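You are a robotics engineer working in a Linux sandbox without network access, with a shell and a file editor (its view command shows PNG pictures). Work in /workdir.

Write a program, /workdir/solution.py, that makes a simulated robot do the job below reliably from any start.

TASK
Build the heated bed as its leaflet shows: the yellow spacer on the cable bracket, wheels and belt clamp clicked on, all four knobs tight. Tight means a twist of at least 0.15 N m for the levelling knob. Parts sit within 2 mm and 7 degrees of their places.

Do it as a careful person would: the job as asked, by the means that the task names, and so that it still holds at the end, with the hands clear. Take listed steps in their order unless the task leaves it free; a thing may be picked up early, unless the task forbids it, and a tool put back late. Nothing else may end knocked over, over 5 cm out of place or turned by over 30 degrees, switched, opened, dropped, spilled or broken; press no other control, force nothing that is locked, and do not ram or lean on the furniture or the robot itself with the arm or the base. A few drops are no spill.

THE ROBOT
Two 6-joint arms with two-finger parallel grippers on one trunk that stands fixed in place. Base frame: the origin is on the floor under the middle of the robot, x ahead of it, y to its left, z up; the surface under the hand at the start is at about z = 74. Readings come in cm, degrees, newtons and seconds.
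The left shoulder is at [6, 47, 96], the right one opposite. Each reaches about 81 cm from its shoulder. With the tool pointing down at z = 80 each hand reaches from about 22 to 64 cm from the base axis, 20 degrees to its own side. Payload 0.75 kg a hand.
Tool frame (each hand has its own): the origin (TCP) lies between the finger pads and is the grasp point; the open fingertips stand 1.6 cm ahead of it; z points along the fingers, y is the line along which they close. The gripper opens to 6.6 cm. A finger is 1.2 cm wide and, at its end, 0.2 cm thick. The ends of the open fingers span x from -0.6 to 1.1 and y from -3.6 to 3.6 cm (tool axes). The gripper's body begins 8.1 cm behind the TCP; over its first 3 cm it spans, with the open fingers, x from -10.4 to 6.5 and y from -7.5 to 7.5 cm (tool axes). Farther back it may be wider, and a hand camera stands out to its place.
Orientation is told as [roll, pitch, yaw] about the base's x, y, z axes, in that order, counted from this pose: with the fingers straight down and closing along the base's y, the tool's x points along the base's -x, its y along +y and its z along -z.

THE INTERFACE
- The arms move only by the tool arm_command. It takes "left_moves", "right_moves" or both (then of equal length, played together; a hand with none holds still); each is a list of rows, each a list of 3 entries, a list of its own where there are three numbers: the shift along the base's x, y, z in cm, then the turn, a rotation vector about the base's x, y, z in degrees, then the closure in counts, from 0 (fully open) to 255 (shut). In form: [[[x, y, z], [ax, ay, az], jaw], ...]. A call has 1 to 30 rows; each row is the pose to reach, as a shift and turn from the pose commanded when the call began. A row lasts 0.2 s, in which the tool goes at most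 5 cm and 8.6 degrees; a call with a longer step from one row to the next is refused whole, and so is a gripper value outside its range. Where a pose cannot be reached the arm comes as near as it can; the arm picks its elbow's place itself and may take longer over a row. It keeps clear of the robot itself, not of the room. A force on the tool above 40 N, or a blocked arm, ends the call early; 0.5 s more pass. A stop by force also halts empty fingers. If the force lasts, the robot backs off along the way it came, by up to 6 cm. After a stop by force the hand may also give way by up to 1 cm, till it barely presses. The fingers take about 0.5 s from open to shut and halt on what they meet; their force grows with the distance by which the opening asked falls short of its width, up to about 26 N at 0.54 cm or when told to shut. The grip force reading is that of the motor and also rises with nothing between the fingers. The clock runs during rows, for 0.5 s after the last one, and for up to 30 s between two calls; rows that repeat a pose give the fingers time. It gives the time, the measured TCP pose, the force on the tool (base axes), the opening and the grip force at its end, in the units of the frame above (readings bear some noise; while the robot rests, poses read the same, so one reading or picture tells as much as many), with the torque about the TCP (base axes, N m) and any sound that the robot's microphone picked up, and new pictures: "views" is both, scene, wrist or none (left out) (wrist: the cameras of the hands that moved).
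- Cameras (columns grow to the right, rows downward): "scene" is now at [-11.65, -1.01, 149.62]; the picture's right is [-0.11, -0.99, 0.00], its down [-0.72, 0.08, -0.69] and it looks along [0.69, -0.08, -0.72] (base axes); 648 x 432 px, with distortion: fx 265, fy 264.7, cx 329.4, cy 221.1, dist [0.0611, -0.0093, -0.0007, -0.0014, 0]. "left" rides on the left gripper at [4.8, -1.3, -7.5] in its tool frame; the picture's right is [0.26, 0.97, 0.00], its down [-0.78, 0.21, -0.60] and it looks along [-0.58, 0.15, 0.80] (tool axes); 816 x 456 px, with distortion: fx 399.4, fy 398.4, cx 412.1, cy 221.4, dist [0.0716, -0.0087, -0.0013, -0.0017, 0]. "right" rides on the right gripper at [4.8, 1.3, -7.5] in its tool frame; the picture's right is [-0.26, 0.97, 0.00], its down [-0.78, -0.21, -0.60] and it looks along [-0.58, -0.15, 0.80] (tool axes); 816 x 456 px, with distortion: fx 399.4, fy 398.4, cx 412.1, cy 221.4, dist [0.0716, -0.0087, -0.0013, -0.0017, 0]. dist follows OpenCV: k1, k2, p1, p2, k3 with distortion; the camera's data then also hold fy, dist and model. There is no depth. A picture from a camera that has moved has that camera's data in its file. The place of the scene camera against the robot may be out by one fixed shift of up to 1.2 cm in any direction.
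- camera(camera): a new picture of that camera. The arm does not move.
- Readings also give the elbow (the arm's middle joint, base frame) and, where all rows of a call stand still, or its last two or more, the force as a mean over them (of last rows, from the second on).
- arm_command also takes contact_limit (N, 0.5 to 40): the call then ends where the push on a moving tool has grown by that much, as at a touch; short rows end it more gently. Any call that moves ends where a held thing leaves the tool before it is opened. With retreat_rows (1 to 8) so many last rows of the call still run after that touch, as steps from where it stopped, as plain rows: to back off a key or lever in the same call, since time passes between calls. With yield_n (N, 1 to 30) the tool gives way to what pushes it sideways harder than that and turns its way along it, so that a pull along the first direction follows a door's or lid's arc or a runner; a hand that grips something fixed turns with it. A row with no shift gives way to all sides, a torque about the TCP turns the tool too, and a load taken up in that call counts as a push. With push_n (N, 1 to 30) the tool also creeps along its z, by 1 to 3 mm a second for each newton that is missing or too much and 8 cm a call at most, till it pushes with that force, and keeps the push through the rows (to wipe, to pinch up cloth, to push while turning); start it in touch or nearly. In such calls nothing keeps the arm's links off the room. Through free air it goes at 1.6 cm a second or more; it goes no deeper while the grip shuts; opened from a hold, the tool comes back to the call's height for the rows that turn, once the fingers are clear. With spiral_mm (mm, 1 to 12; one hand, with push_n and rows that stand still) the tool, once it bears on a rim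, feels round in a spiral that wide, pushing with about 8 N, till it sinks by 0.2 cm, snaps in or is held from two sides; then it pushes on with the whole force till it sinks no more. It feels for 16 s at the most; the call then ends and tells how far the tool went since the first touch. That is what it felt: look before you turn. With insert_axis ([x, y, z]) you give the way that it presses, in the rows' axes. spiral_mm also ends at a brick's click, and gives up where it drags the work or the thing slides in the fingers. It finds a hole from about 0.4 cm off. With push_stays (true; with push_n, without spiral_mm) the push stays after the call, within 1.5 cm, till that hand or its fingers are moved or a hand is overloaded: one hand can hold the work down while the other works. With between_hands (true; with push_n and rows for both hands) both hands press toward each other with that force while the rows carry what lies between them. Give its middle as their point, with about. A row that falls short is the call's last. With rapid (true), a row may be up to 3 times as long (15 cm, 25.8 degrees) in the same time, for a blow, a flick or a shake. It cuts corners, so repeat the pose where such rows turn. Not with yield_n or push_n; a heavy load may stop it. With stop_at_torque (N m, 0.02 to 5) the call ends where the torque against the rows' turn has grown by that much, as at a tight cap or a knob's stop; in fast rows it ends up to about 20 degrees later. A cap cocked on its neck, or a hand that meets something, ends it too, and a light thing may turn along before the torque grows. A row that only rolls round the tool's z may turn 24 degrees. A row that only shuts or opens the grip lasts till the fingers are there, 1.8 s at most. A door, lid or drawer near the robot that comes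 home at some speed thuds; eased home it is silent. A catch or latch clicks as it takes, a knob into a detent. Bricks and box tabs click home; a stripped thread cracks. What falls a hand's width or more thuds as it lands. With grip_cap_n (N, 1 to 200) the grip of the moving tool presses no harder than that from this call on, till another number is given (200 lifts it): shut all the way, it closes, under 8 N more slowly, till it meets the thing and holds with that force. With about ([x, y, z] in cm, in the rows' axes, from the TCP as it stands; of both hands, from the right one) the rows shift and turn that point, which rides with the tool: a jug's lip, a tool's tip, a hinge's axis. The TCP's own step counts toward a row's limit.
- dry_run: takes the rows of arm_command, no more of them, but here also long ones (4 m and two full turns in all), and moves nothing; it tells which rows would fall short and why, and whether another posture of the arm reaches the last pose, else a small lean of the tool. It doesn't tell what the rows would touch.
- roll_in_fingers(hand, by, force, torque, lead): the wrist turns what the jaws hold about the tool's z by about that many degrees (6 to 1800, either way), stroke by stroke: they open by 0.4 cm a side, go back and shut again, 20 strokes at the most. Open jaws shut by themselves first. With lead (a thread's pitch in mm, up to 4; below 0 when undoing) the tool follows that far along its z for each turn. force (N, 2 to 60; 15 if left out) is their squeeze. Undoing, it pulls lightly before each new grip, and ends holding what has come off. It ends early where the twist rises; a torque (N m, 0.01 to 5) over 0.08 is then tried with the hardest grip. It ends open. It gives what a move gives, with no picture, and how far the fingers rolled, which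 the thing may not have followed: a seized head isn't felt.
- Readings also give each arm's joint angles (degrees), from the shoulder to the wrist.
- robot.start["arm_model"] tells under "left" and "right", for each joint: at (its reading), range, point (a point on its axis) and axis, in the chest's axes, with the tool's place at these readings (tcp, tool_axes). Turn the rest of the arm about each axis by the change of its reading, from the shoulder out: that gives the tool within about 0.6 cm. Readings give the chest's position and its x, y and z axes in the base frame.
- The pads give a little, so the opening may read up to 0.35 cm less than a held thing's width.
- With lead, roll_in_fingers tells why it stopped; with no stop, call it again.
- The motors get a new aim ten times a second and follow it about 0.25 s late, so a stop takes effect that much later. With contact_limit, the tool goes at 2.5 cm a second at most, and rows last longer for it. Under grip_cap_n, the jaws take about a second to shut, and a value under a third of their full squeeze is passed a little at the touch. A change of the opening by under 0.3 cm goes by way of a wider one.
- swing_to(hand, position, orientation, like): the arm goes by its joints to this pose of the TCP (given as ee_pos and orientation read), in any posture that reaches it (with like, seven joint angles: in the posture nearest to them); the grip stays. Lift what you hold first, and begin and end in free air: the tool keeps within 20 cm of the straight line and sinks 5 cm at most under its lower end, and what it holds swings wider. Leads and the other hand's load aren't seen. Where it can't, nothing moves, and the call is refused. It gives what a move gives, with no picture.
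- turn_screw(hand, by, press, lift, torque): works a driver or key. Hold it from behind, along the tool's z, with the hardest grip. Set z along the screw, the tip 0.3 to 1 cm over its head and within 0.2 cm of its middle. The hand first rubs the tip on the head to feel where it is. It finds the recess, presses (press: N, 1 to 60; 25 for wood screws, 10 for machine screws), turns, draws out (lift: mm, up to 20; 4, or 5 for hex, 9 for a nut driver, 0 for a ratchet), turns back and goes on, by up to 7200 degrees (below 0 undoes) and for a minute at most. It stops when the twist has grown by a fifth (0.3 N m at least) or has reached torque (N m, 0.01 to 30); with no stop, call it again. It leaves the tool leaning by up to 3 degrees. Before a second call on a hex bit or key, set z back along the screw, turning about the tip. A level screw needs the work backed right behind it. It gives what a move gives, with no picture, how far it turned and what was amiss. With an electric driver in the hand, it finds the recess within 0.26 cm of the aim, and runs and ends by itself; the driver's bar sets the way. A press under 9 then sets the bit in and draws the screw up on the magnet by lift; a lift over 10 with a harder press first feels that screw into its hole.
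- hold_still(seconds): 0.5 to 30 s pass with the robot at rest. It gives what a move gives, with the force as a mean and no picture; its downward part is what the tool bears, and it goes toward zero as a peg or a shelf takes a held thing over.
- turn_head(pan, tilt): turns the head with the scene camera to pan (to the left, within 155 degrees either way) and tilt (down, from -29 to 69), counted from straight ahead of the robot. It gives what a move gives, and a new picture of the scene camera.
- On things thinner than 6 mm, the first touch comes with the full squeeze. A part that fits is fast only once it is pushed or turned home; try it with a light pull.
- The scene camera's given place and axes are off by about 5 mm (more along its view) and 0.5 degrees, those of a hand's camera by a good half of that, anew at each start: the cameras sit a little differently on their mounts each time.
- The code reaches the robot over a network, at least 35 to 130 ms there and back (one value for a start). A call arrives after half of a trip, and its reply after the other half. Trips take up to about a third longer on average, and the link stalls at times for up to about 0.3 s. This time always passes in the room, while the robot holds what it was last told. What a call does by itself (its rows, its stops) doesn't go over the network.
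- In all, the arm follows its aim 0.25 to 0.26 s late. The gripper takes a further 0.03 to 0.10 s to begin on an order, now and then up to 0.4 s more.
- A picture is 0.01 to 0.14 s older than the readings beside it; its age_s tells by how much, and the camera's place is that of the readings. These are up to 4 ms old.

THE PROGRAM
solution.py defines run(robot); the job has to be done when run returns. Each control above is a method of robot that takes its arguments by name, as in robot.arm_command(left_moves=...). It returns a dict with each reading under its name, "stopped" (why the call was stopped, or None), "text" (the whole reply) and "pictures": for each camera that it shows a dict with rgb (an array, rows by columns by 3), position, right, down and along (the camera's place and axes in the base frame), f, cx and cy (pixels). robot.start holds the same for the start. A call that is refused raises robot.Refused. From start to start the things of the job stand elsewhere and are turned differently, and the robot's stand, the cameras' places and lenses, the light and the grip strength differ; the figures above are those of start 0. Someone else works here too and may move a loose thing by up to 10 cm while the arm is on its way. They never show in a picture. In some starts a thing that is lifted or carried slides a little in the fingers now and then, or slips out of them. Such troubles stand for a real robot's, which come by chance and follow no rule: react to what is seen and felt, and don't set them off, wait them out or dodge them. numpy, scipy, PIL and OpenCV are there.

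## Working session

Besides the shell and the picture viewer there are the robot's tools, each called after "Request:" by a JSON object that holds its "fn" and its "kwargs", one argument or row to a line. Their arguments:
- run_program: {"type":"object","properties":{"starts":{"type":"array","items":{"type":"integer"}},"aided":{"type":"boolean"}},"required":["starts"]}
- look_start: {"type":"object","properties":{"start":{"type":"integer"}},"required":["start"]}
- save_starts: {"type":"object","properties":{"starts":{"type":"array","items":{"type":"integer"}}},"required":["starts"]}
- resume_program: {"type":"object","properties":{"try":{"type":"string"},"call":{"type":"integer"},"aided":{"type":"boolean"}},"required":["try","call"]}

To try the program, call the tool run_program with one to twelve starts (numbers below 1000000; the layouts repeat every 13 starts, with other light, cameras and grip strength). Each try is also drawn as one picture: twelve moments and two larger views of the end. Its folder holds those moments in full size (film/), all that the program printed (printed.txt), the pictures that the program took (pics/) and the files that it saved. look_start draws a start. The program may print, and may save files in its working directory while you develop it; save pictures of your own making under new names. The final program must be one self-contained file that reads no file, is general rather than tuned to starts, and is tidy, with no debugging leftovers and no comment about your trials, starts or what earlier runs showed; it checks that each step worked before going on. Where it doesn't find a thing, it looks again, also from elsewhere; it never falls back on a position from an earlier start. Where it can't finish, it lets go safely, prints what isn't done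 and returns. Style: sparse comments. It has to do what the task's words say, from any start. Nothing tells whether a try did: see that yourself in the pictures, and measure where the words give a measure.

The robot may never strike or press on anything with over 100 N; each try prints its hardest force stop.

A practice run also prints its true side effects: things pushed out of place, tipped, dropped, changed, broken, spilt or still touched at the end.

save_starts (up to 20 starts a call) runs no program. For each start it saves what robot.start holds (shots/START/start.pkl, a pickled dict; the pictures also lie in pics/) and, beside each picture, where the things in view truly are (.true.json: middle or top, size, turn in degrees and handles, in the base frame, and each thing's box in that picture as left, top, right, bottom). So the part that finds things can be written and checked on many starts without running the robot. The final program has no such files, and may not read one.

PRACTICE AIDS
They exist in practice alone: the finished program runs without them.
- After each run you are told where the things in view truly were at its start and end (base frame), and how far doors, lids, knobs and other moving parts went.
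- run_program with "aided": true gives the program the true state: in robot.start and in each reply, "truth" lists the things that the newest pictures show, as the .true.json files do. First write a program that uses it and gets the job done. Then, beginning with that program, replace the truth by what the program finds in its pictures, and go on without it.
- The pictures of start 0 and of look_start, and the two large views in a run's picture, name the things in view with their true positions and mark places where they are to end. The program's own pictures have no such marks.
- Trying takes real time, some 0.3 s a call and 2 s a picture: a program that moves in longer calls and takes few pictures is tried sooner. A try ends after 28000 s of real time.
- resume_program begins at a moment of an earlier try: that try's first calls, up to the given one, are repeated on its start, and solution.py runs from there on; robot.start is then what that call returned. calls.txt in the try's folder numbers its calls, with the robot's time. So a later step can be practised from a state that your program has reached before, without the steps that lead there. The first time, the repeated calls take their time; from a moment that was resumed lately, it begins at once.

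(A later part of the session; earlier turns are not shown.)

View /workdir/pics/scenes0.png

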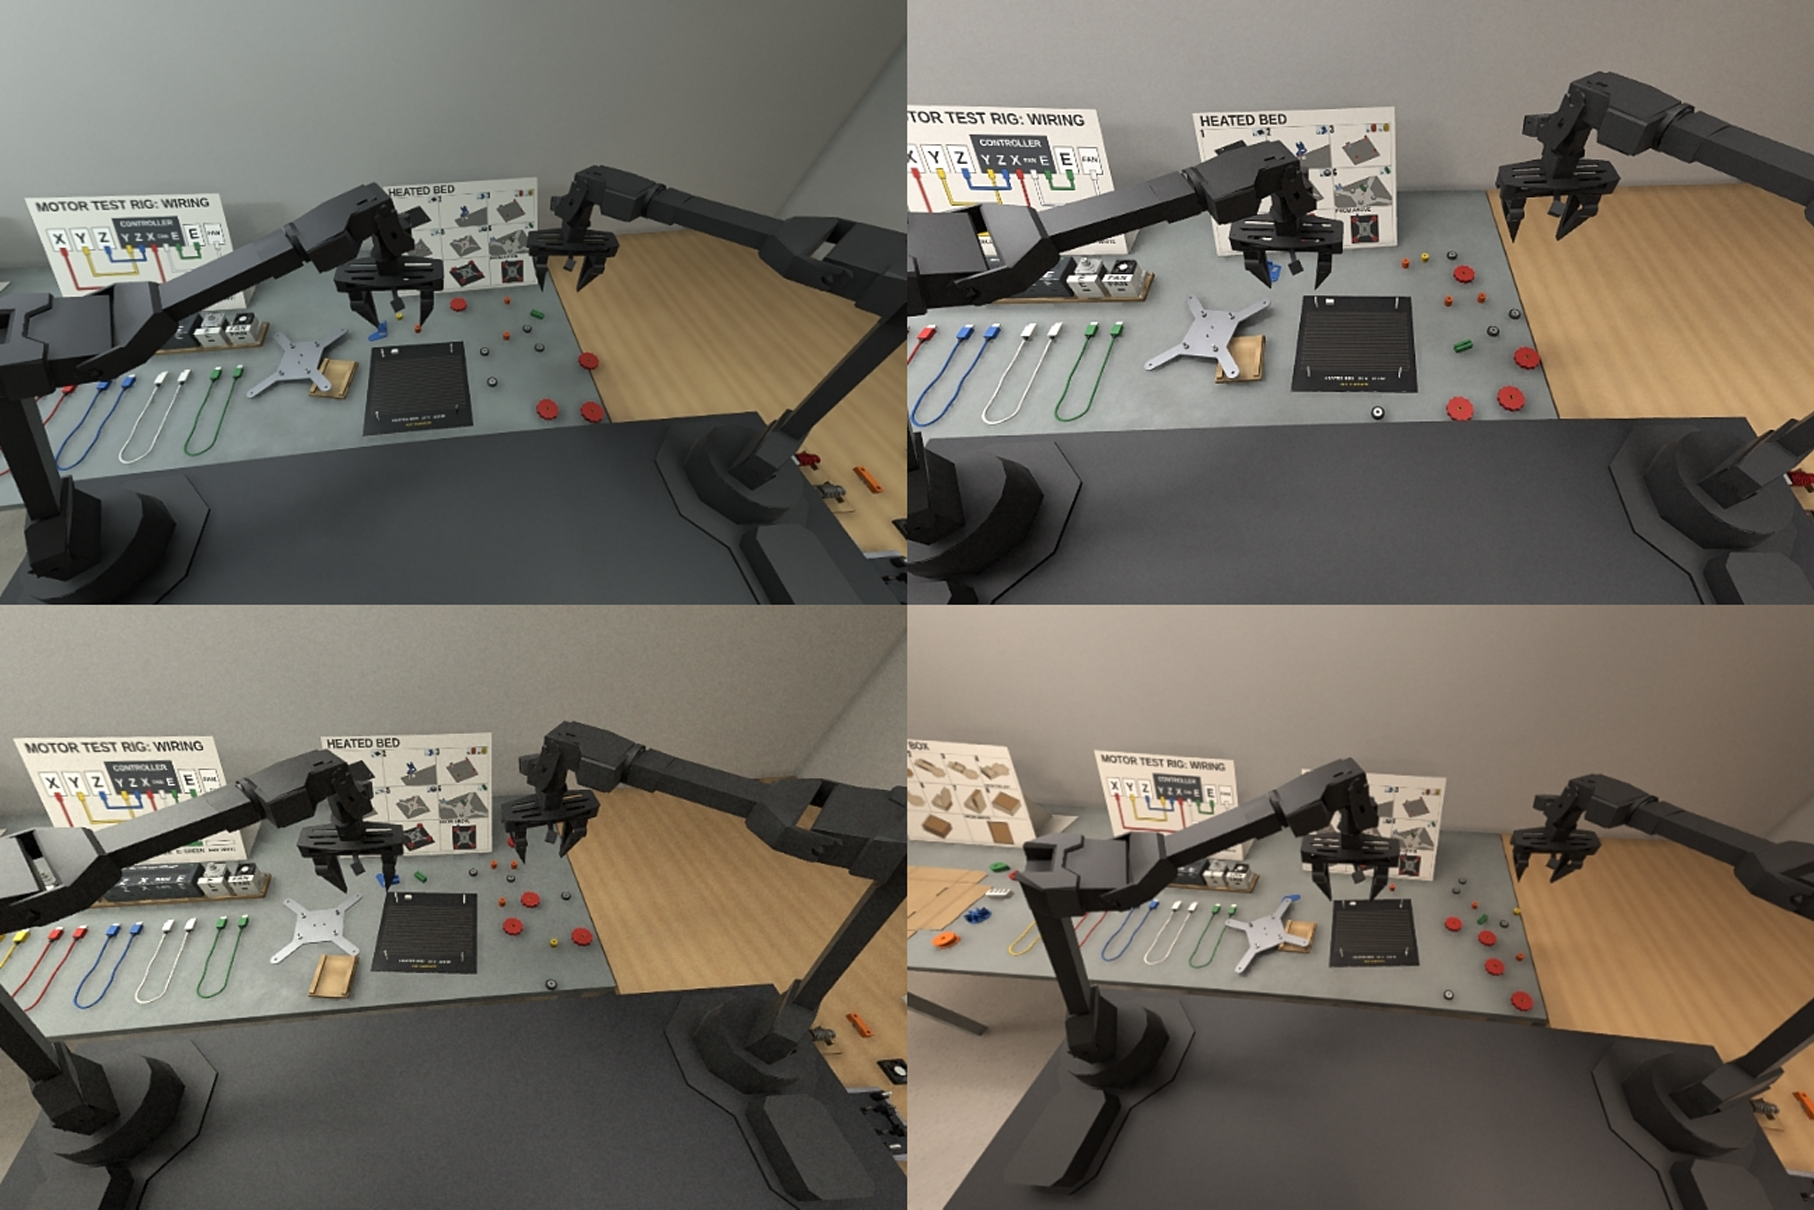

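View /workdir/pics/scenes4.png

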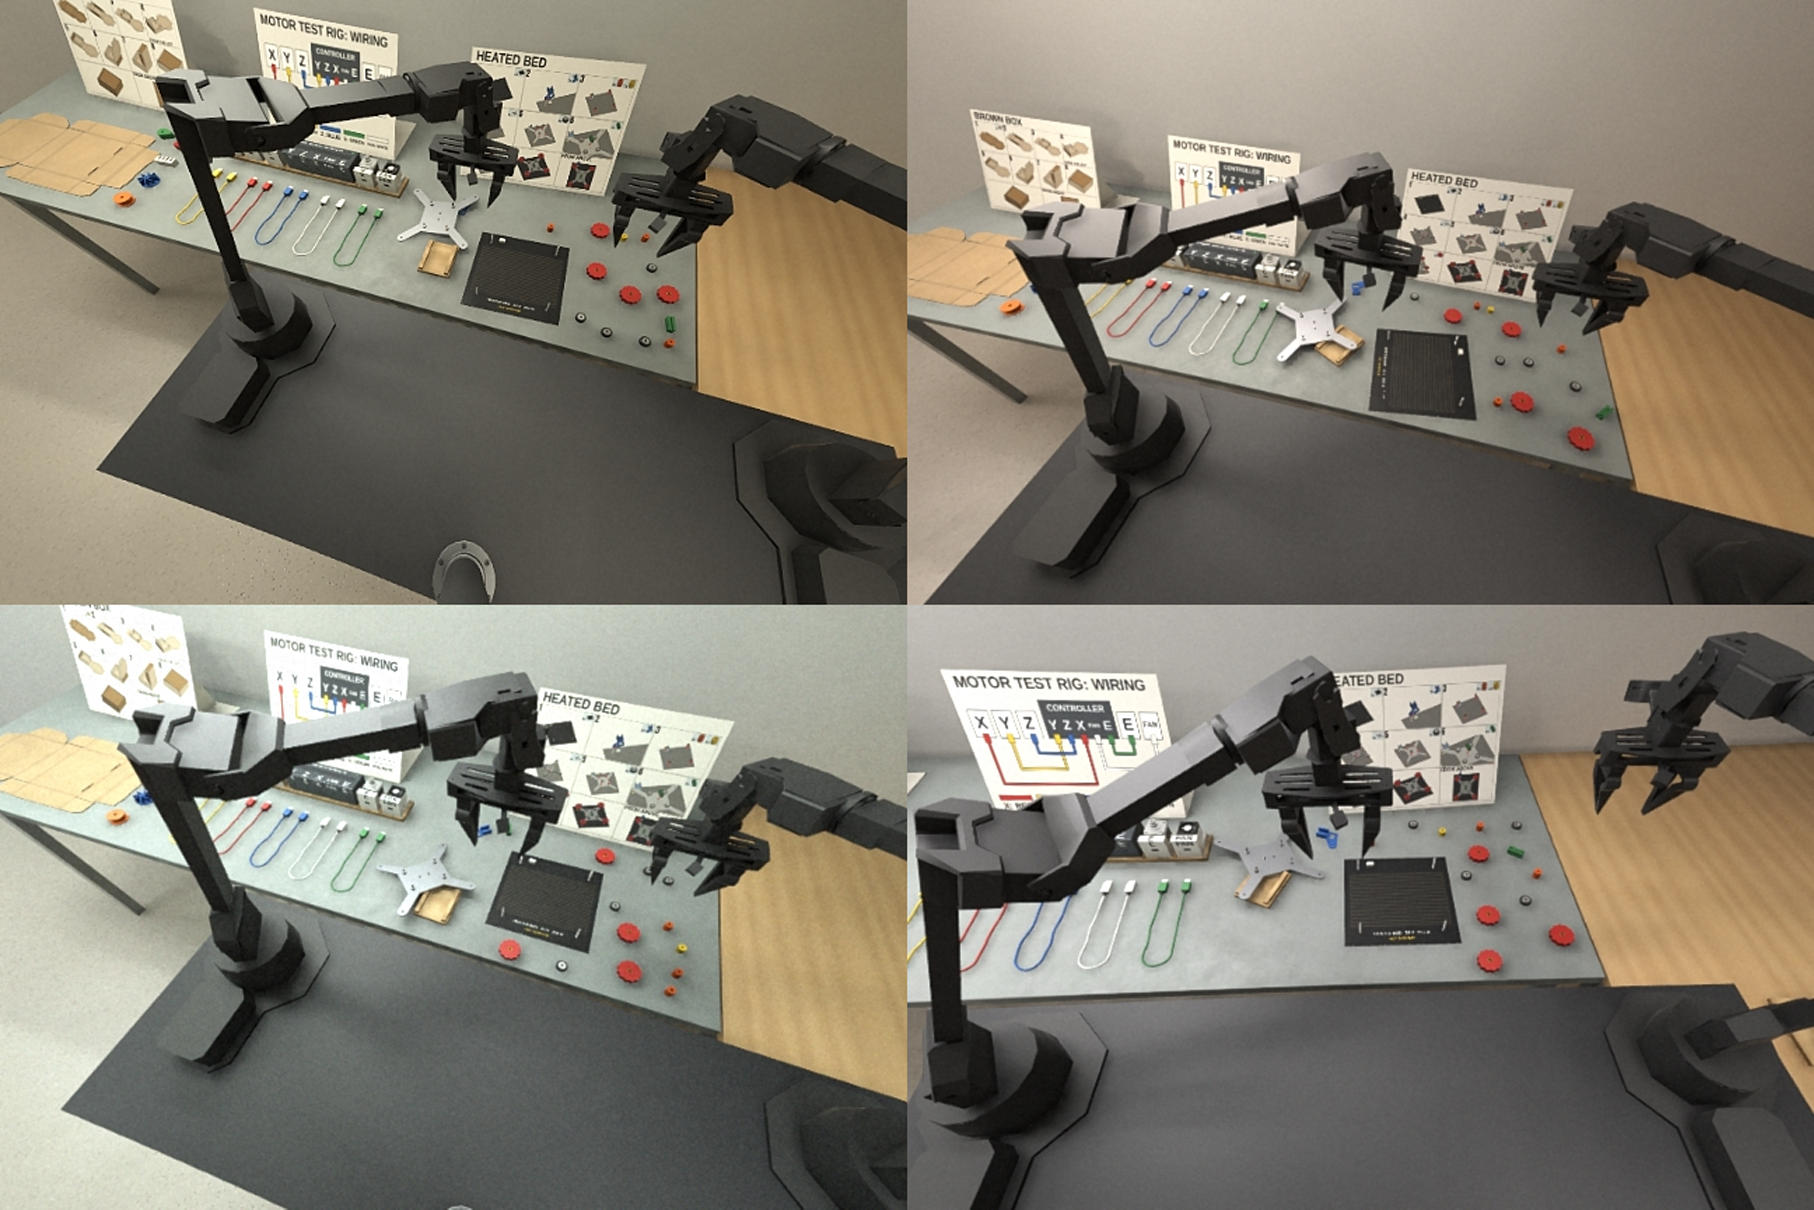

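View /workdir/pics/scenes8.png

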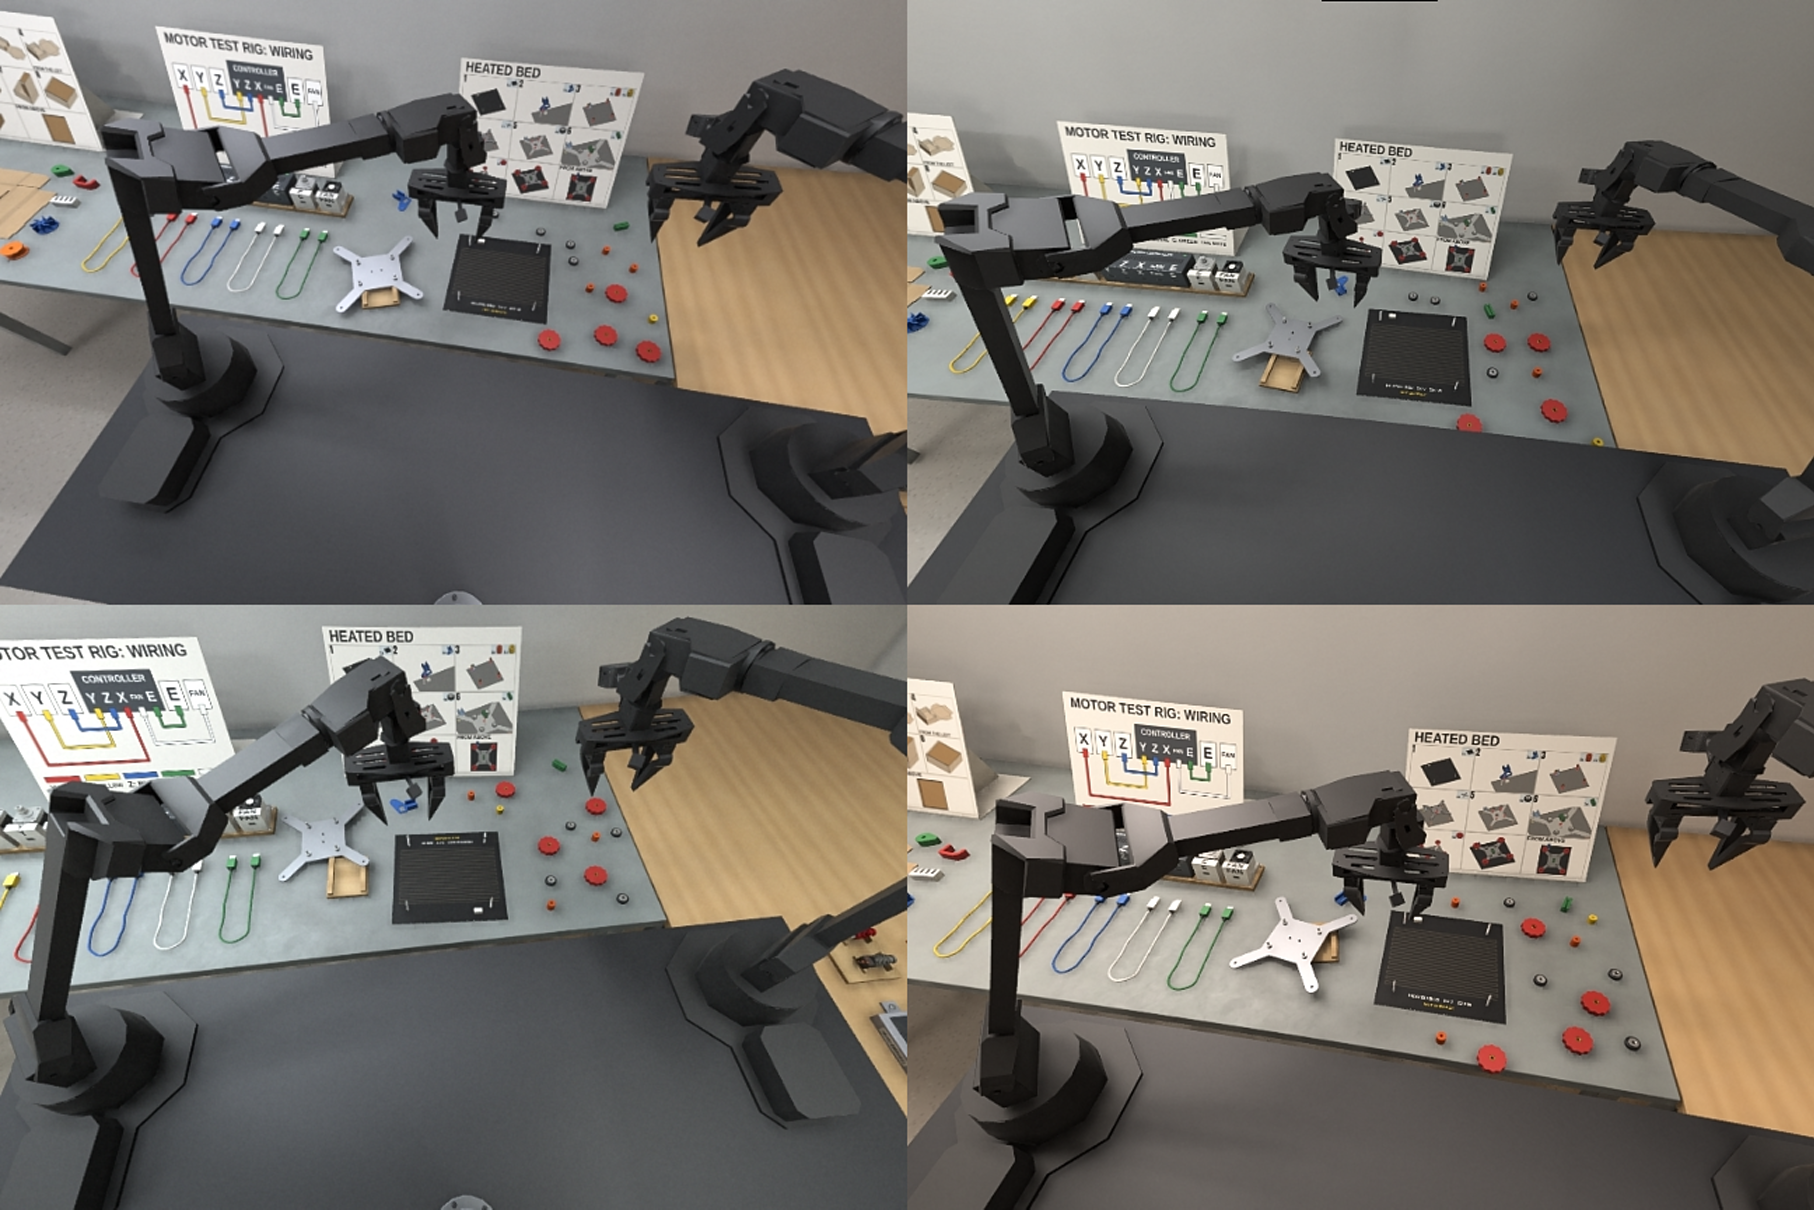

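```bash
mkdir -p /workdir/dev; cd /workdir; cat > dev/base0.py <<'EOF'
import numpy as np, cv2, json, os, sys, pickle
from scipy.spatial.transform import Rotation as Rot
R0=np.diag([-1.,1,-1])
def rot(rpy): return Rot.from_euler('xyz',rpy,degrees=True).as_matrix()@R0
def rv(v): return Rot.from_rotvec(np.asarray(v,float),degrees=True).as_matrix()
class Arm:
    def __init__(s,robot,side):
        s.robot=robot;s.side=side;s.r=robot.start
        s.cp=s.p.copy();s.cR=s.R.copy();s.jaw=0
    @property
    def p(s): return np.array(s.r[s.side+'_ee_pos'])
    @property
    def R(s): return rot(s.r[s.side+'_orientation'])
    def go(s,p=None,R=None,jaw=None,step=3.0,astep=7,hold=1,**kw):
        p=s.cp if p is None else np.array(p,float);R=s.cR if R is None else R
        if jaw is not None: s.jaw=jaw
        d=p-s.cp;w=Rot.from_matrix(R@s.cR.T).as_rotvec(degrees=True)
        n=max(1,int(np.ceil(max(np.linalg.norm(d)/step,np.linalg.norm(w)/astep))))
        rows=[[(d*k/n).tolist(),(w*k/n).tolist(),s.jaw] for k in range(1,n+1)]
        rows+=[rows[-1]]*hold
        s.r=s.robot.arm_command(**{s.side+'_moves':rows},**kw)
        s.cp=p;s.cR=R
        return s.r
    def show(s,tag=''):
        k=s.side
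        e=Rot.from_matrix(s.R@s.cR.T).as_rotvec(degrees=True)
        print(tag,'t',s.r['t'],'cmd',s.cp.round(2),'err',(s.p-s.cp).round(2),'aerr',e.round(1),'F',s.r[k+'_force'],'T',s.r[k+'_wrist_torque'],'w',s.r[k+'_width'],'q',s.r[k+'_joint angles'],s.r['stopped'])
EOF
cat > dev/e1.py <<'EOF'
def run(robot):
    print(os.getcwd(),os.listdir('.'),sys.version, os.path.exists('/workdir/dev/base0.py'))
    print([k for k in dir(robot) if not k.startswith('_')])
    L=Arm(robot,'left');Rr=Arm(robot,'right')
    print(robot.start.get('truth'))
    r=L.go([45,0,100],rot([0,-35,-10]),views='both');L.show();print(r['text']);print(r.keys())
    r=L.go([54,5,103],rot([0,-35,-10]),views='wrist');L.show()
    r=L.go([54,-5,103],rot([0,-35,-10]),views='wrist');L.show()
    r=L.go([54,-5,93],rot([0,-35,-10]),views='wrist');L.show()
    r=L.go([54,5,93],rot([0,-35,-10]),views='wrist');L.show()
EOF
cat dev/base0.py dev/e1.py > solution.py
```

```text
(no output)
```

Request:
{"fn": "run_program", "kwargs": {
  "starts": [0],
  "aided": true
}}

```text
start 0: the program ran to its end; ended at 8 s after 5 calls; force stops 0; side effects: none; picture: runs/002_start0/film.png
truly, at the start (base frame, cm): heated bed plate middle [36.0, 4.5, 75.8], turned -91.0 degrees; cable bracket middle [53.1, 14.9, 74.7], turned -87.0 degrees; short bed spacer middle [57.4, 9.3, 74.7], turned -109.0 degrees; tall bed spacer middle [60.5, -21.3, 74.9], turned -31.0 degrees; tall bed spacer middle [52.4, 4.3, 74.9], turned 23.0 degrees; tall bed spacer middle [47.5, -18.6, 74.9], turned -135.0 degrees; bed carriage middle [44.9, 32.7, 76.2], turned -95.0 degrees; rail wheel middle [43.4, -12.3, 74.5], turned -124.0 degrees; rail wheel middle [34.3, -12.8, 74.5], turned 86.0 degrees;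 rail wheel middle [49.9, -24.7, 74.5], turned -108.0 degrees; rail wheel middle [43.2, -26.3, 74.5], turned -156.0 degrees; belt clamp middle [54.5, -28.5, 74.7], turned -38.0 degrees; levelling knob middle [26.0, -23.7, 74.7], turned -173.0 degrees; levelling knob middle [24.5, -33.2, 74.7], turned 155.0 degrees; levelling knob middle [60.3, -7.2, 74.7], turned 77.0 degrees; levelling knob middle [37.8, -37.1, 74.7], turned -100.0 degrees
truly, at the end (base frame, cm): heated bed plate middle [36.0, 4.5, 75.8], turned -91.0 degrees; cable bracket middle [53.1, 14.9, 74.7], turned -87.0 degrees; short bed spacer middle [57.4, 9.3, 74.7], turned -109.0 degrees; tall bed spacer middle [60.5, -21.3, 74.9], turned -31.0 degrees; tall bed spacer middle [52.4, 4.3, 74.9], turned 23.0 degrees; tall bed spacer middle [47.5, -18.6, 74.9], turned -135.0 degrees; bed carriage middle [44.9, 32.7, 76.2], turned -95.0 degrees; rail wheel middle [43.4, -12.3, 74.5], turned -124.0 degrees; rail wheel middle [34.3, -12.8, 74.5], turned 86.0 degrees; rail wheel middle [49.9, -24.7, 74.5], turned -108.0 degrees; rail wheel middle [43.2, -26.3, 74.5], turned -156.0 degrees; belt clamp middle [54.5, -28.5, 74.7], turned -38.0 degrees; levelling knob middle [26.0, -23.7, 74.7], turned -173.0 degrees; levelling knob middle [24.5, -33.2, 74.7], turned 155.0 degrees; levelling knob middle [60.3, -7.2, 74.7], turned 77.0 degrees; levelling knob middle [37.8, -37.1, 74.7], turned -100.0 degrees
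 0, 'foot_top_z': [74.0, 75.4]}, {'name': 'levelling knob', 'centre': [24.5, -33.2, 74.7], 'size': [4.7, 4.7, 1.4], 'yaw': 155.0, 'tilt': 0, 'foot_top_z': [74.0, 75.4]}, {'name': 'levelling knob', 'centre': [60.3, -7.2, 74.7], 'size': [4.7, 4.7, 1.4], 'yaw': 77.0, 'tilt': 0, 'foot_top_z': [74.0, 75.4]}, {'name': 'levelling knob', 'centre': [37.8, -37.1, 74.7], 'size': [4.7, 4.7, 1.4], 'yaw': -100.0, 'tilt': 0, 'foot_top_z': [74.0, 75.4]}]
 t 2.2 cmd [ 45.   0. 100.] err [-0.36  0.18 -0.16] aerr [-0.   0.7 -0.7] F [-4.7, 6.9, -0.7] T [0.05, 0.13, 0.02] w 6.6 q [58.3, 36.2, 0.0, 54.6, -26.7, 67.0, 53.3] None
t: 2.2
left_ee_pos: [44.64, 0.18, 99.84]
left_orientation: [-0.2, -34.3, -10.6]
left_force: [-4.7, 6.9, -0.7]
left_wrist_torque: [0.05, 0.13, 0.02]
left_width: 6.6
left_gripper_force: 0.1
left_joint angles: [58.3, 36.2, 0.0, 54.6, -26.7, 67.0, 53.3]
left_elbow: [17.79, 27.79, 116.71]
right_ee_pos: [37.84, -24.98, 101.91]
right_orientation: [-0.6, 0.8, 0.2]
right_force: [2.4, 1.7, 1.0]
right_wrist_torque: [-0.09, 0.05, 0.01]
right_width: 6.6
right_gripper_force: 0.1
right_joint angles: [34.7, 6.3, 0.0, 89.9, 0.0, 84.8, 34.5]
right_elbow: [13.59, -41.7, 125.2]
left joints allow a turn about the tool's z of: [220.0, -120.0]
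chest position: [-0.01, 0.01, 96.0]
chest axes: [[1.0, 0.0, 0.0], [0.0, 1.0, 0.0], [0.0, 0.0, 1.0]]
head pan, tilt: [-6.3, 46.2]
dict_keys(['stopped', 'text', 't', 'left_ee_pos', 'left_orientation', 'left_force', 'left_wrist_torque', 'left_width', 'left_gripper_force', 'left_joint angles', 'left_elbow', 'right_ee_pos', 'right_orientation', 'right_force', 'right_wrist_torque', 'right_width', 'right_gripper_force', 'right_joint angles', 'right_elbow', "left joints allow a turn about the tool's z of", 'chest position', 'chest axes', 'head pan, tilt', 'truth', 'pictures'])
 t 3.8 cmd [ 54.   5. 103.] err [-0.1   0.22 -0.39] aerr [-0.   0.7 -0.3] F [-10.9, 12.6, -4.7] T [-0.06, -0.12, 0.04] w 6.6 q [47.1, 42.2, 0.0, 38.4, -20.6, 71.8, 38.4] None
 t 4.8 cmd [ 54.  -5. 103.] err [-0.13  7.7  -0.05] aerr [-0.7  0.3 -0.3] F [-1.1, 0.6, 0.3] T [-0.05, 0.02, 0.08] w 6.6 q [48.9, 52.8, 0.0, 17.8, -20.5, 81.1, 36.8] None
 t 6.3 cmd [54. -5. 93.] err [-0.29  7.89 -1.12] aerr [ 0.3  1.1 -0.6] F [8.1, -9.3, -0.9] T [0.07, 0.13, 0.0] w 6.6 q [48.9, 47.3, 0.0, 49.4, -24.1, 58.0, 46.5] None
 t 7.9 cmd [54.  5. 93.] err [-0.4   7.67 -1.19] aerr [ 0.1  1.3 -0.4] F [7.6, -7.5, -0.4] T [0.08, 0.04, 0.06] w 6.6 q [41.4, 31.3, 0.0, 78.4, -24.5, 43.2, 45.0] None
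```

```bash
cd /workdir; ls -R runs/002_start0; head -c 900 runs/002_start0/printed.txt; echo; cat runs/002_start0/calls.txt | cut -c1-300; python3 -c "
import cv2,numpy as np,glob
fs=sorted(glob.glob('runs/002_start0/pics/*left.png'));print(fs)
ims=[cv2.imread(f)[::-1,::-1] for f in fs[-4:]]
cv2.imwrite('pics/a.png',np.vstack([np.hstack(ims[:2]),np.hstack(ims[2:4])]))
"
```

```text
runs/002_start0:
calls.txt
film
film.png
pics
printed.txt
solution.py

runs/002_start0/film:
00_0s.png
01_0s.png
02_2s.png
03_2s.png
04_2s.png
05_2s.png
06_8s.png
07_8s.png
08_8s.png
09_8s.png
10_8s.png
11_8s.png

runs/002_start0/pics:
000_left.json
000_left.png
000_right.json
000_right.png
000_scene.json
000_scene.png
001_left.json
001_left.png
001_scene.json
001_scene.png
002_left.json
002_left.png
003_left.json
003_left.png
004_left.json
004_left.png
005_left.json
005_left.png
/workdir/runs/002_start0 ['.link', 'solution.py', 'printed.txt', 'pics'] 3.13.15 (main, Aug  5 2026, 12:25:43) [GCC 15.3.0] True
['Refused', 'start']
[{'name': 'heated bed plate', 'centre': [36.0, 4.5, 75.8], 'size': [23.5, 23.5, 3.6], 'yaw': -91.0, 'tilt': 0, 'foot_top_z': [74.0, 77.6]}, {'name': 'cable bracket', 'centre': [53.1, 14.9, 74.7], 'size': [5.0, 5.8, 1.4], 'yaw': -87.0, 'tilt': 0, 'foot_top_z': [74.0, 75.4]}, {'name': 'short bed spacer', 'centre': [57.4, 9.3, 74.7], 'size': [1.6, 1.6, 1.5], 'yaw': -109.0, 'tilt': 0, 'foot_top_z': [74.0, 75.5]}, {'name': 'tall bed spacer', 'centre': [60.5, -21.3, 74.9], 'size': [1.6, 1.6, 1.8], 'yaw': -31.0, 'tilt': 0, 'foot_top_z': [74.0, 75.8]}, {'name': 'tall bed spacer', 'centre': [52.4, 4.3, 74.9], 'size': [1.6, 1.6, 1.8], 'yaw': 23.0, 'tilt': 0, 'foot_top_z': [74.0, 75.8]}, {'name': 'tall bed spacer', 'centre': [47.5, -18.6, 74.9], 'size
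1 2.2 s arm_command
2 3.8 s arm_command
3 4.8 s arm_command
4 6.3 s arm_command
5 7.9 s arm_command
['runs/002_start0/pics/000_left.png', 'runs/002_start0/pics/001_left.png', 'runs/002_start0/pics/002_left.png', 'runs/002_start0/pics/003_left.png', 'runs/002_start0/pics/004_left.png', 'runs/002_start0/pics/005_left.png']
```

View /workdir/pics/a.png

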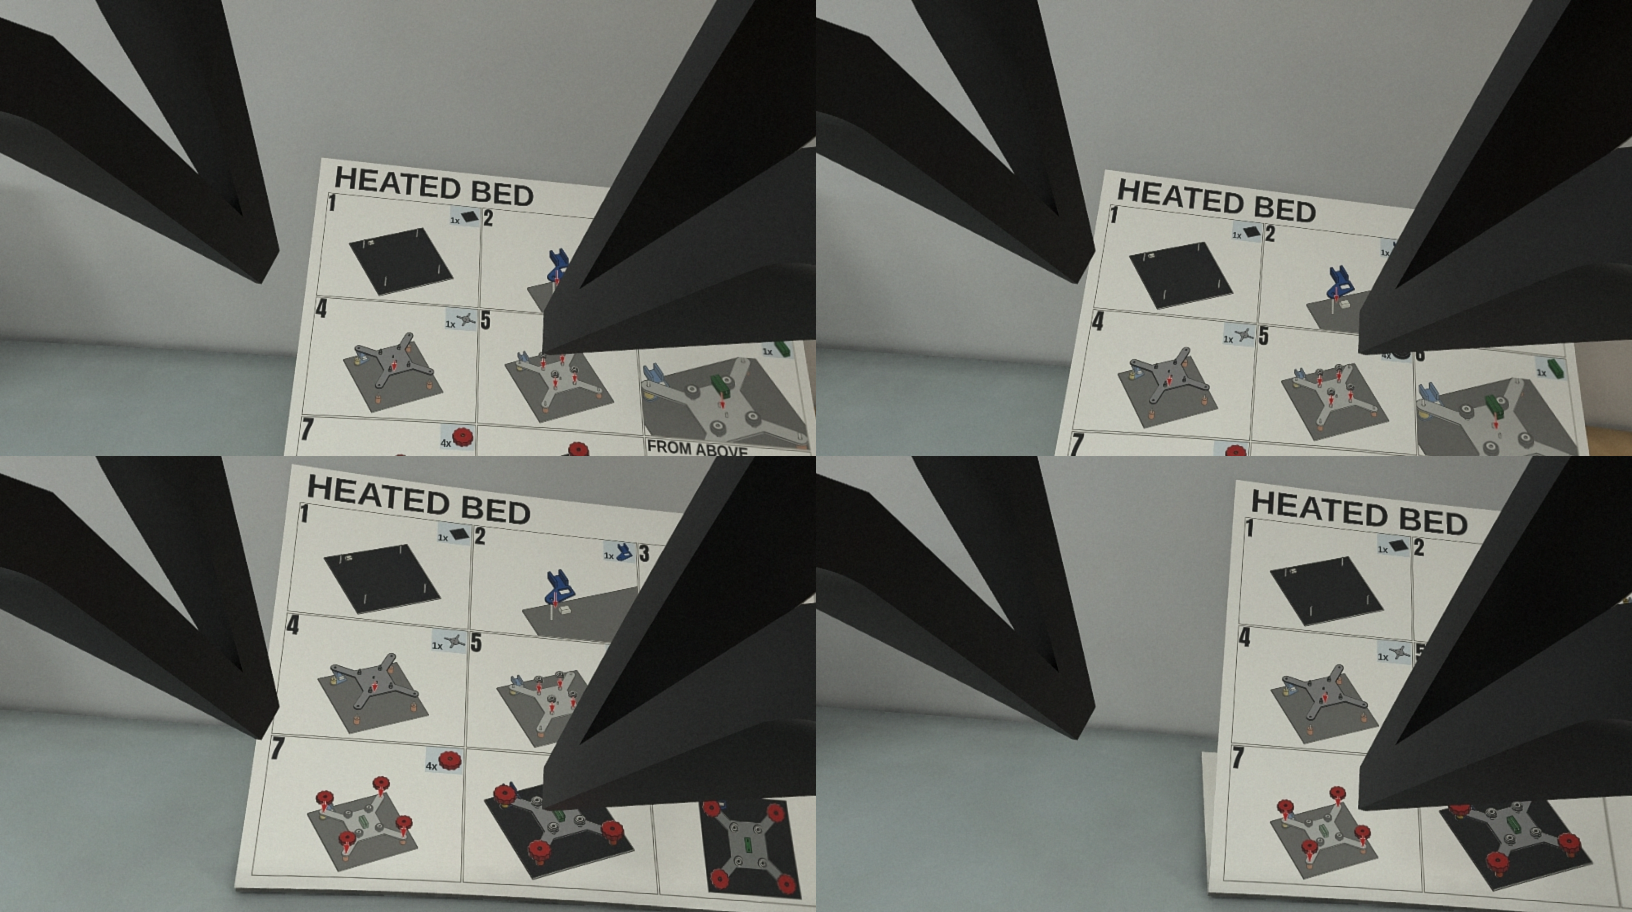

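```bash
cd /workdir; cat > dev/geo.py <<'EOF'
import numpy as np, cv2, json
def load(f):
    c=json.load(open(f.replace('.png','.json')));c={k:(np.array(v) if isinstance(v,list) else v) for k,v in c.items()}
    c['rgb']=cv2.imread(f)[:,:,::-1].copy();return c
def K(c): return np.array([[c['f'],0,c['cx']],[0,c['fy'],c['cy']],[0,0,1]])
def CR(c): return np.array([c['right'],c['down'],c['along']]).T
def rays(c,uv):
    n=cv2.undistortPoints(np.array(uv,float).reshape(-1,1,2),K(c),c['dist']).reshape(-1,2)
    d=np.c_[n,np.ones(len(n))]@CR(c).T
    return d/np.linalg.norm(d,axis=1,keepdims=True)
def tri(cs,uvs):
    A=0;b=0
    for c,uv in zip(cs,uvs):
        d=rays(c,[uv])[0];M=np.eye(3)-np.outer(d,d);A=A+M;b=b+M@c['position']
    return np.linalg.solve(A,b)
def onz(c,uv,z):
    d=rays(c,uv);return c['position']+d*((z-c['position'][2])/d[:,2])[:,None]
EOF
cd dev; python3 -c "
from geo import *
c=[load(f'../runs/002_start0/pics/00{i}_left.png') for i in (2,3,4,5)]
fl=lambda x,y:(815-x%816,455-y%456)
print(tri(c,[fl(321,158),fl(1105,170),fl(291,464),fl(1236,480)]))
print(tri(c[2:],[fl(235,887),fl(1209,892)]))
print(onz(c[2],[fl(235,887),fl(700,908)],74))
c=load('../shots/0/pics/000_right.png');print(onz(c,[(437,290),(590,246)],74))
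"
```

```text
[79.01565541 13.050049   99.27735292]
[64.94702758 11.31853574 74.09352639]
[[ 64.61053151  11.25105845  74.        ]
 [ 68.48020509 -20.02304192  74.        ]]
[[ 68.80181483 -30.31268327  74.        ]
 [ 65.95389655 -12.1193326   74.        ]]
```

```bash
cd /workdir; cat >> dev/base0.py <<'EOF'
CAM={'left':np.array([4.8,-1.3,-7.5]),'right':np.array([4.8,1.3,-7.5])}
ALONG={'left':np.array([-.58,.15,.8]),'right':np.array([-.58,-.15,.8])}
def aim(side,target,R,dist,up=0.25):
    dn=np.array([-.78,.21 if side=='left' else -.21,-.6])
    a=ALONG[side]-up*dn;a/=np.linalg.norm(a)
    return np.array(target)-R@(CAM[side]+a*dist)
EOF
cat > dev/e1.py <<'EOF'
def run(robot):
    L=Arm(robot,'left');A=Arm(robot,'right')
    L.go([30,30,105],None);L.show()
    for tg in [(77.5,-9,92),(79,-23,92),(75.4,-23,85.5),(74,-9,85.5),(70,-9,78.5),(71.4,-23,78.5)]:
        R=rot([0,-28,14])
        p=aim('right',tg,R,15.5,0.15)
        A.go(p,R,views='wrist');A.show()
    A.go(A.cp+[-10,0,10])
    A.go([40,-30,100],rot([0,0,0]))
    for tg in [(73,4,85.5),(69,4,78.5)]:
        R=rot([0,-28,-10])
        p=aim('left',tg,R,15.5,0.15)
        L.go(p+[-5,0,5],R);L.go(p,R,views='wrist');L.show()
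EOF
cat dev/base0.py dev/e1.py > solution.py
```

```text
(no output)
```

Request:
{"fn": "run_program", "kwargs": {
  "starts": [0]
}}

```text
start 0: the program ran to its end; ended at 24 s after 13 calls; force stops 0; side effects: none; picture: runs/003_start0/film.png
truly, at the start (base frame, cm): heated bed plate middle [36.0, 4.5, 75.8], turned -91.0 degrees; cable bracket middle [53.1, 14.9, 74.7], turned -87.0 degrees; short bed spacer middle [57.4, 9.3, 74.7], turned -109.0 degrees; tall bed spacer middle [60.5, -21.3, 74.9], turned -31.0 degrees; tall bed spacer middle [52.4, 4.3, 74.9], turned 23.0 degrees; tall bed spacer middle [47.5, -18.6, 74.9], turned -135.0 degrees; bed carriage middle [44.9, 32.7, 76.2], turned -95.0 degrees; rail wheel middle [43.4, -12.3, 74.5], turned -124.0 degrees; rail wheel middle [34.3, -12.8, 74.5], turned 86.0 degrees; rail wheel middle [49.9, -24.7, 74.5], turned -108.0 degrees; rail wheel middle [43.2, -26.3, 74.5], turned -156.0 degrees; belt clamp middle [54.5, -28.5, 74.7], turned -38.0 degrees; levelling knob middle [26.0, -23.7, 74.7], turned -173.0 degrees; levelling knob middle [24.5, -33.2, 74.7], turned 155.0 degrees; levelling knob middle [60.3, -7.2, 74.7], turned 77.0 degrees; levelling knob middle [37.8, -37.1, 74.7], turned -100.0 degrees
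truly, at the end (base frame, cm): heated bed plate middle [36.0, 4.5, 75.8], turned -91.0 degrees; cable bracket middle [53.1, 14.9, 74.7], turned -87.0 degrees; short bed spacer middle [57.4, 9.3, 74.7], turned -109.0 degrees; tall bed spacer middle [60.5, -21.3, 74.9], turned -31.0 degrees; tall bed spacer middle [52.4, 4.3, 74.9], turned 23.0 degrees; tall bed spacer middle [47.5, -18.6, 74.9], turned -135.0 degrees; bed carriage middle [44.9, 32.7, 76.2], turned -95.0 degrees; rail wheel middle [43.4, -12.3, 74.5], turned -124.0 degrees; rail wheel middle [34.3, -12.8, 74.5], turned 86.0 degrees; rail wheel middle [49.9, -24.7, 74.5], turned -108.0 degrees; rail wheel middle [43.2, -26.3, 74.5], turned -156.0 degrees; belt clamp middle [54.5, -28.5, 74.7], turned -38.0 degrees; levelling knob middle [26.0, -23.7, 74.7], turned -173.0 degrees; levelling knob middle [24.5, -33.2, 74.7], turned 155.0 degrees; levelling knob middle [60.3, -7.2, 74.7], turned 77.0 degrees; levelling knob middle [37.8, -37.1, 74.7], turned -100.0 degrees
 t 2.6 cmd [ 30.  30. 105.] err [-0.03 -0.23  0.54] aerr [-0.5  0.1 -0.1] F [4.5, -4.8, 3.1] T [0.01, 0.1, 0.07] w 6.6 q [35.8, -11.4, 0.0, 103.5, -0.1, 89.0, 35.4] None
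 t 5.0 cmd [72.6  -9.69 96.35] err [-13.05  -5.4    1.45] aerr [-1.4 11.  -4.8] F [-4.1, -2.2, 0.3] T [0.08, 0.0, -0.03] w 6.6 q [32.7, 57.0, 0.0, 14.4, -5.9, 92.7, 22.7] None
 t 7.0 cmd [ 74.1  -23.69  96.35] err [-12.97  -5.62   0.53] aerr [-1.5 12.  -5.2] F [12.5, 4.6, 1.3] T [-0.06, 0.13, -0.07] w 6.6 q [18.4, 36.1, 0.0, 55.1, -1.9, 73.0, 10.2] None
 t 8.4 cmd [ 70.5  -23.69  89.85] err [-13.03  -5.96   0.9 ] aerr [-1.5 11.9 -4.9] F [9.5, 2.5, -0.6] T [-0.04, 0.14, 0.06] w 6.6 q [19.4, 30.1, 0.0, 77.3, -2.5, 56.7, 11.7] None
 t 10.1 cmd [69.1  -9.69 89.85] err [-13.24  -6.     1.61] aerr [-1.6 11.  -4.8] F [-9.3, -6.7, -1.7] T [0.03, -0.02, 0.06] w 6.6 q [34.3, 40.0, 0.0, 58.8, -7.1, 65.8, 27.3] None
 t 11.5 cmd [65.1  -9.69 82.85] err [-13.17  -6.2    0.75] aerr [-2.2 11.6 -5.1] F [9.0, 5.4, -2.1] T [-0.04, 0.09, 0.03] w 6.6 q [36.7, 38.7, 0.0, 76.8, -9.5, 50.5, 33.0] None
 t 13.3 cmd [ 66.5  -23.69  82.85] err [-13.42  -5.74   1.11] aerr [-1.6 11.6 -5.2] F [6.6, 4.0, -3.7] T [-0.04, 0.09, -0.04] w 6.6 q [21.6, 28.6, 0.0, 94.4, -4.3, 41.1, 15.7] None
 t 21.4 cmd [68.06  4.34 89.85] err [-10.07   4.21   4.04] aerr [1.4 6.4 0.8] F [4.3, -3.3, -3.0] T [0.06, 0.06, -0.07] w 6.6 q [39.9, 61.8, 0.0, 13.5, -11.0, 86.1, 29.6] None
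 t 24.3 cmd [64.06  4.34 82.85] err [-10.43   4.39   5.8 ] aerr [0.6 5.2 1.1] F [-9.2, 6.9, -0.7] T [0.1, 0.02, 0.08] w 6.6 q [42.8, 44.1, 0.0, 58.0, -14.3, 59.3, 39.2] None
```

```bash
cd /workdir; cat > dev/mont.py <<'EOF'
import cv2,numpy as np,glob,sys
def mont(ims,cols,out='/workdir/pics/a.png',s=1):
    h=max(i.shape[0] for i in ims);w=max(i.shape[1] for i in ims)
    ims=[cv2.copyMakeBorder(np.ascontiguousarray(i),0,h-i.shape[0],0,w-i.shape[1],cv2.BORDER_CONSTANT) for i in ims]
    while len(ims)%cols: ims.append(np.zeros_like(ims[0]))
    g=np.vstack([np.hstack(ims[k:k+cols]) for k in range(0,len(ims),cols)])
    if s!=1: g=cv2.resize(g,None,fx=s,fy=s,interpolation=cv2.INTER_CUBIC if s>1 else cv2.INTER_AREA)
    cv2.imwrite(out,g)
if __name__=='__main__':
    cols=int(sys.argv[1]);s=float(sys.argv[2])
    ims=[]
    for f in sys.argv[3:]:
        i=cv2.imread(f)
        if 'left' in f or 'right' in f: i=i[::-1,::-1].copy()
        cv2.putText(i,f.split('/')[-1][:-4],(5,20),0,0.7,(0,255,255),2);ims.append(i)
    mont(ims,cols,s=s)
EOF
python3 -c "
import sys;sys.path.insert(0,'dev')
from mont import *
fs=sorted(glob.glob('runs/003_start0/pics/*.png'))[3:];print(fs)
mont([cv2.imread(f)[::-1,::-1][100:,170:620] for f in fs],4)
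"
```

```text
['runs/003_start0/pics/002_right.png', 'runs/003_start0/pics/004_right.png', 'runs/003_start0/pics/005_right.png', 'runs/003_start0/pics/006_right.png', 'runs/003_start0/pics/008_right.png', 'runs/003_start0/pics/009_right.png', 'runs/003_start0/pics/014_left.png', 'runs/003_start0/pics/017_left.png']
```

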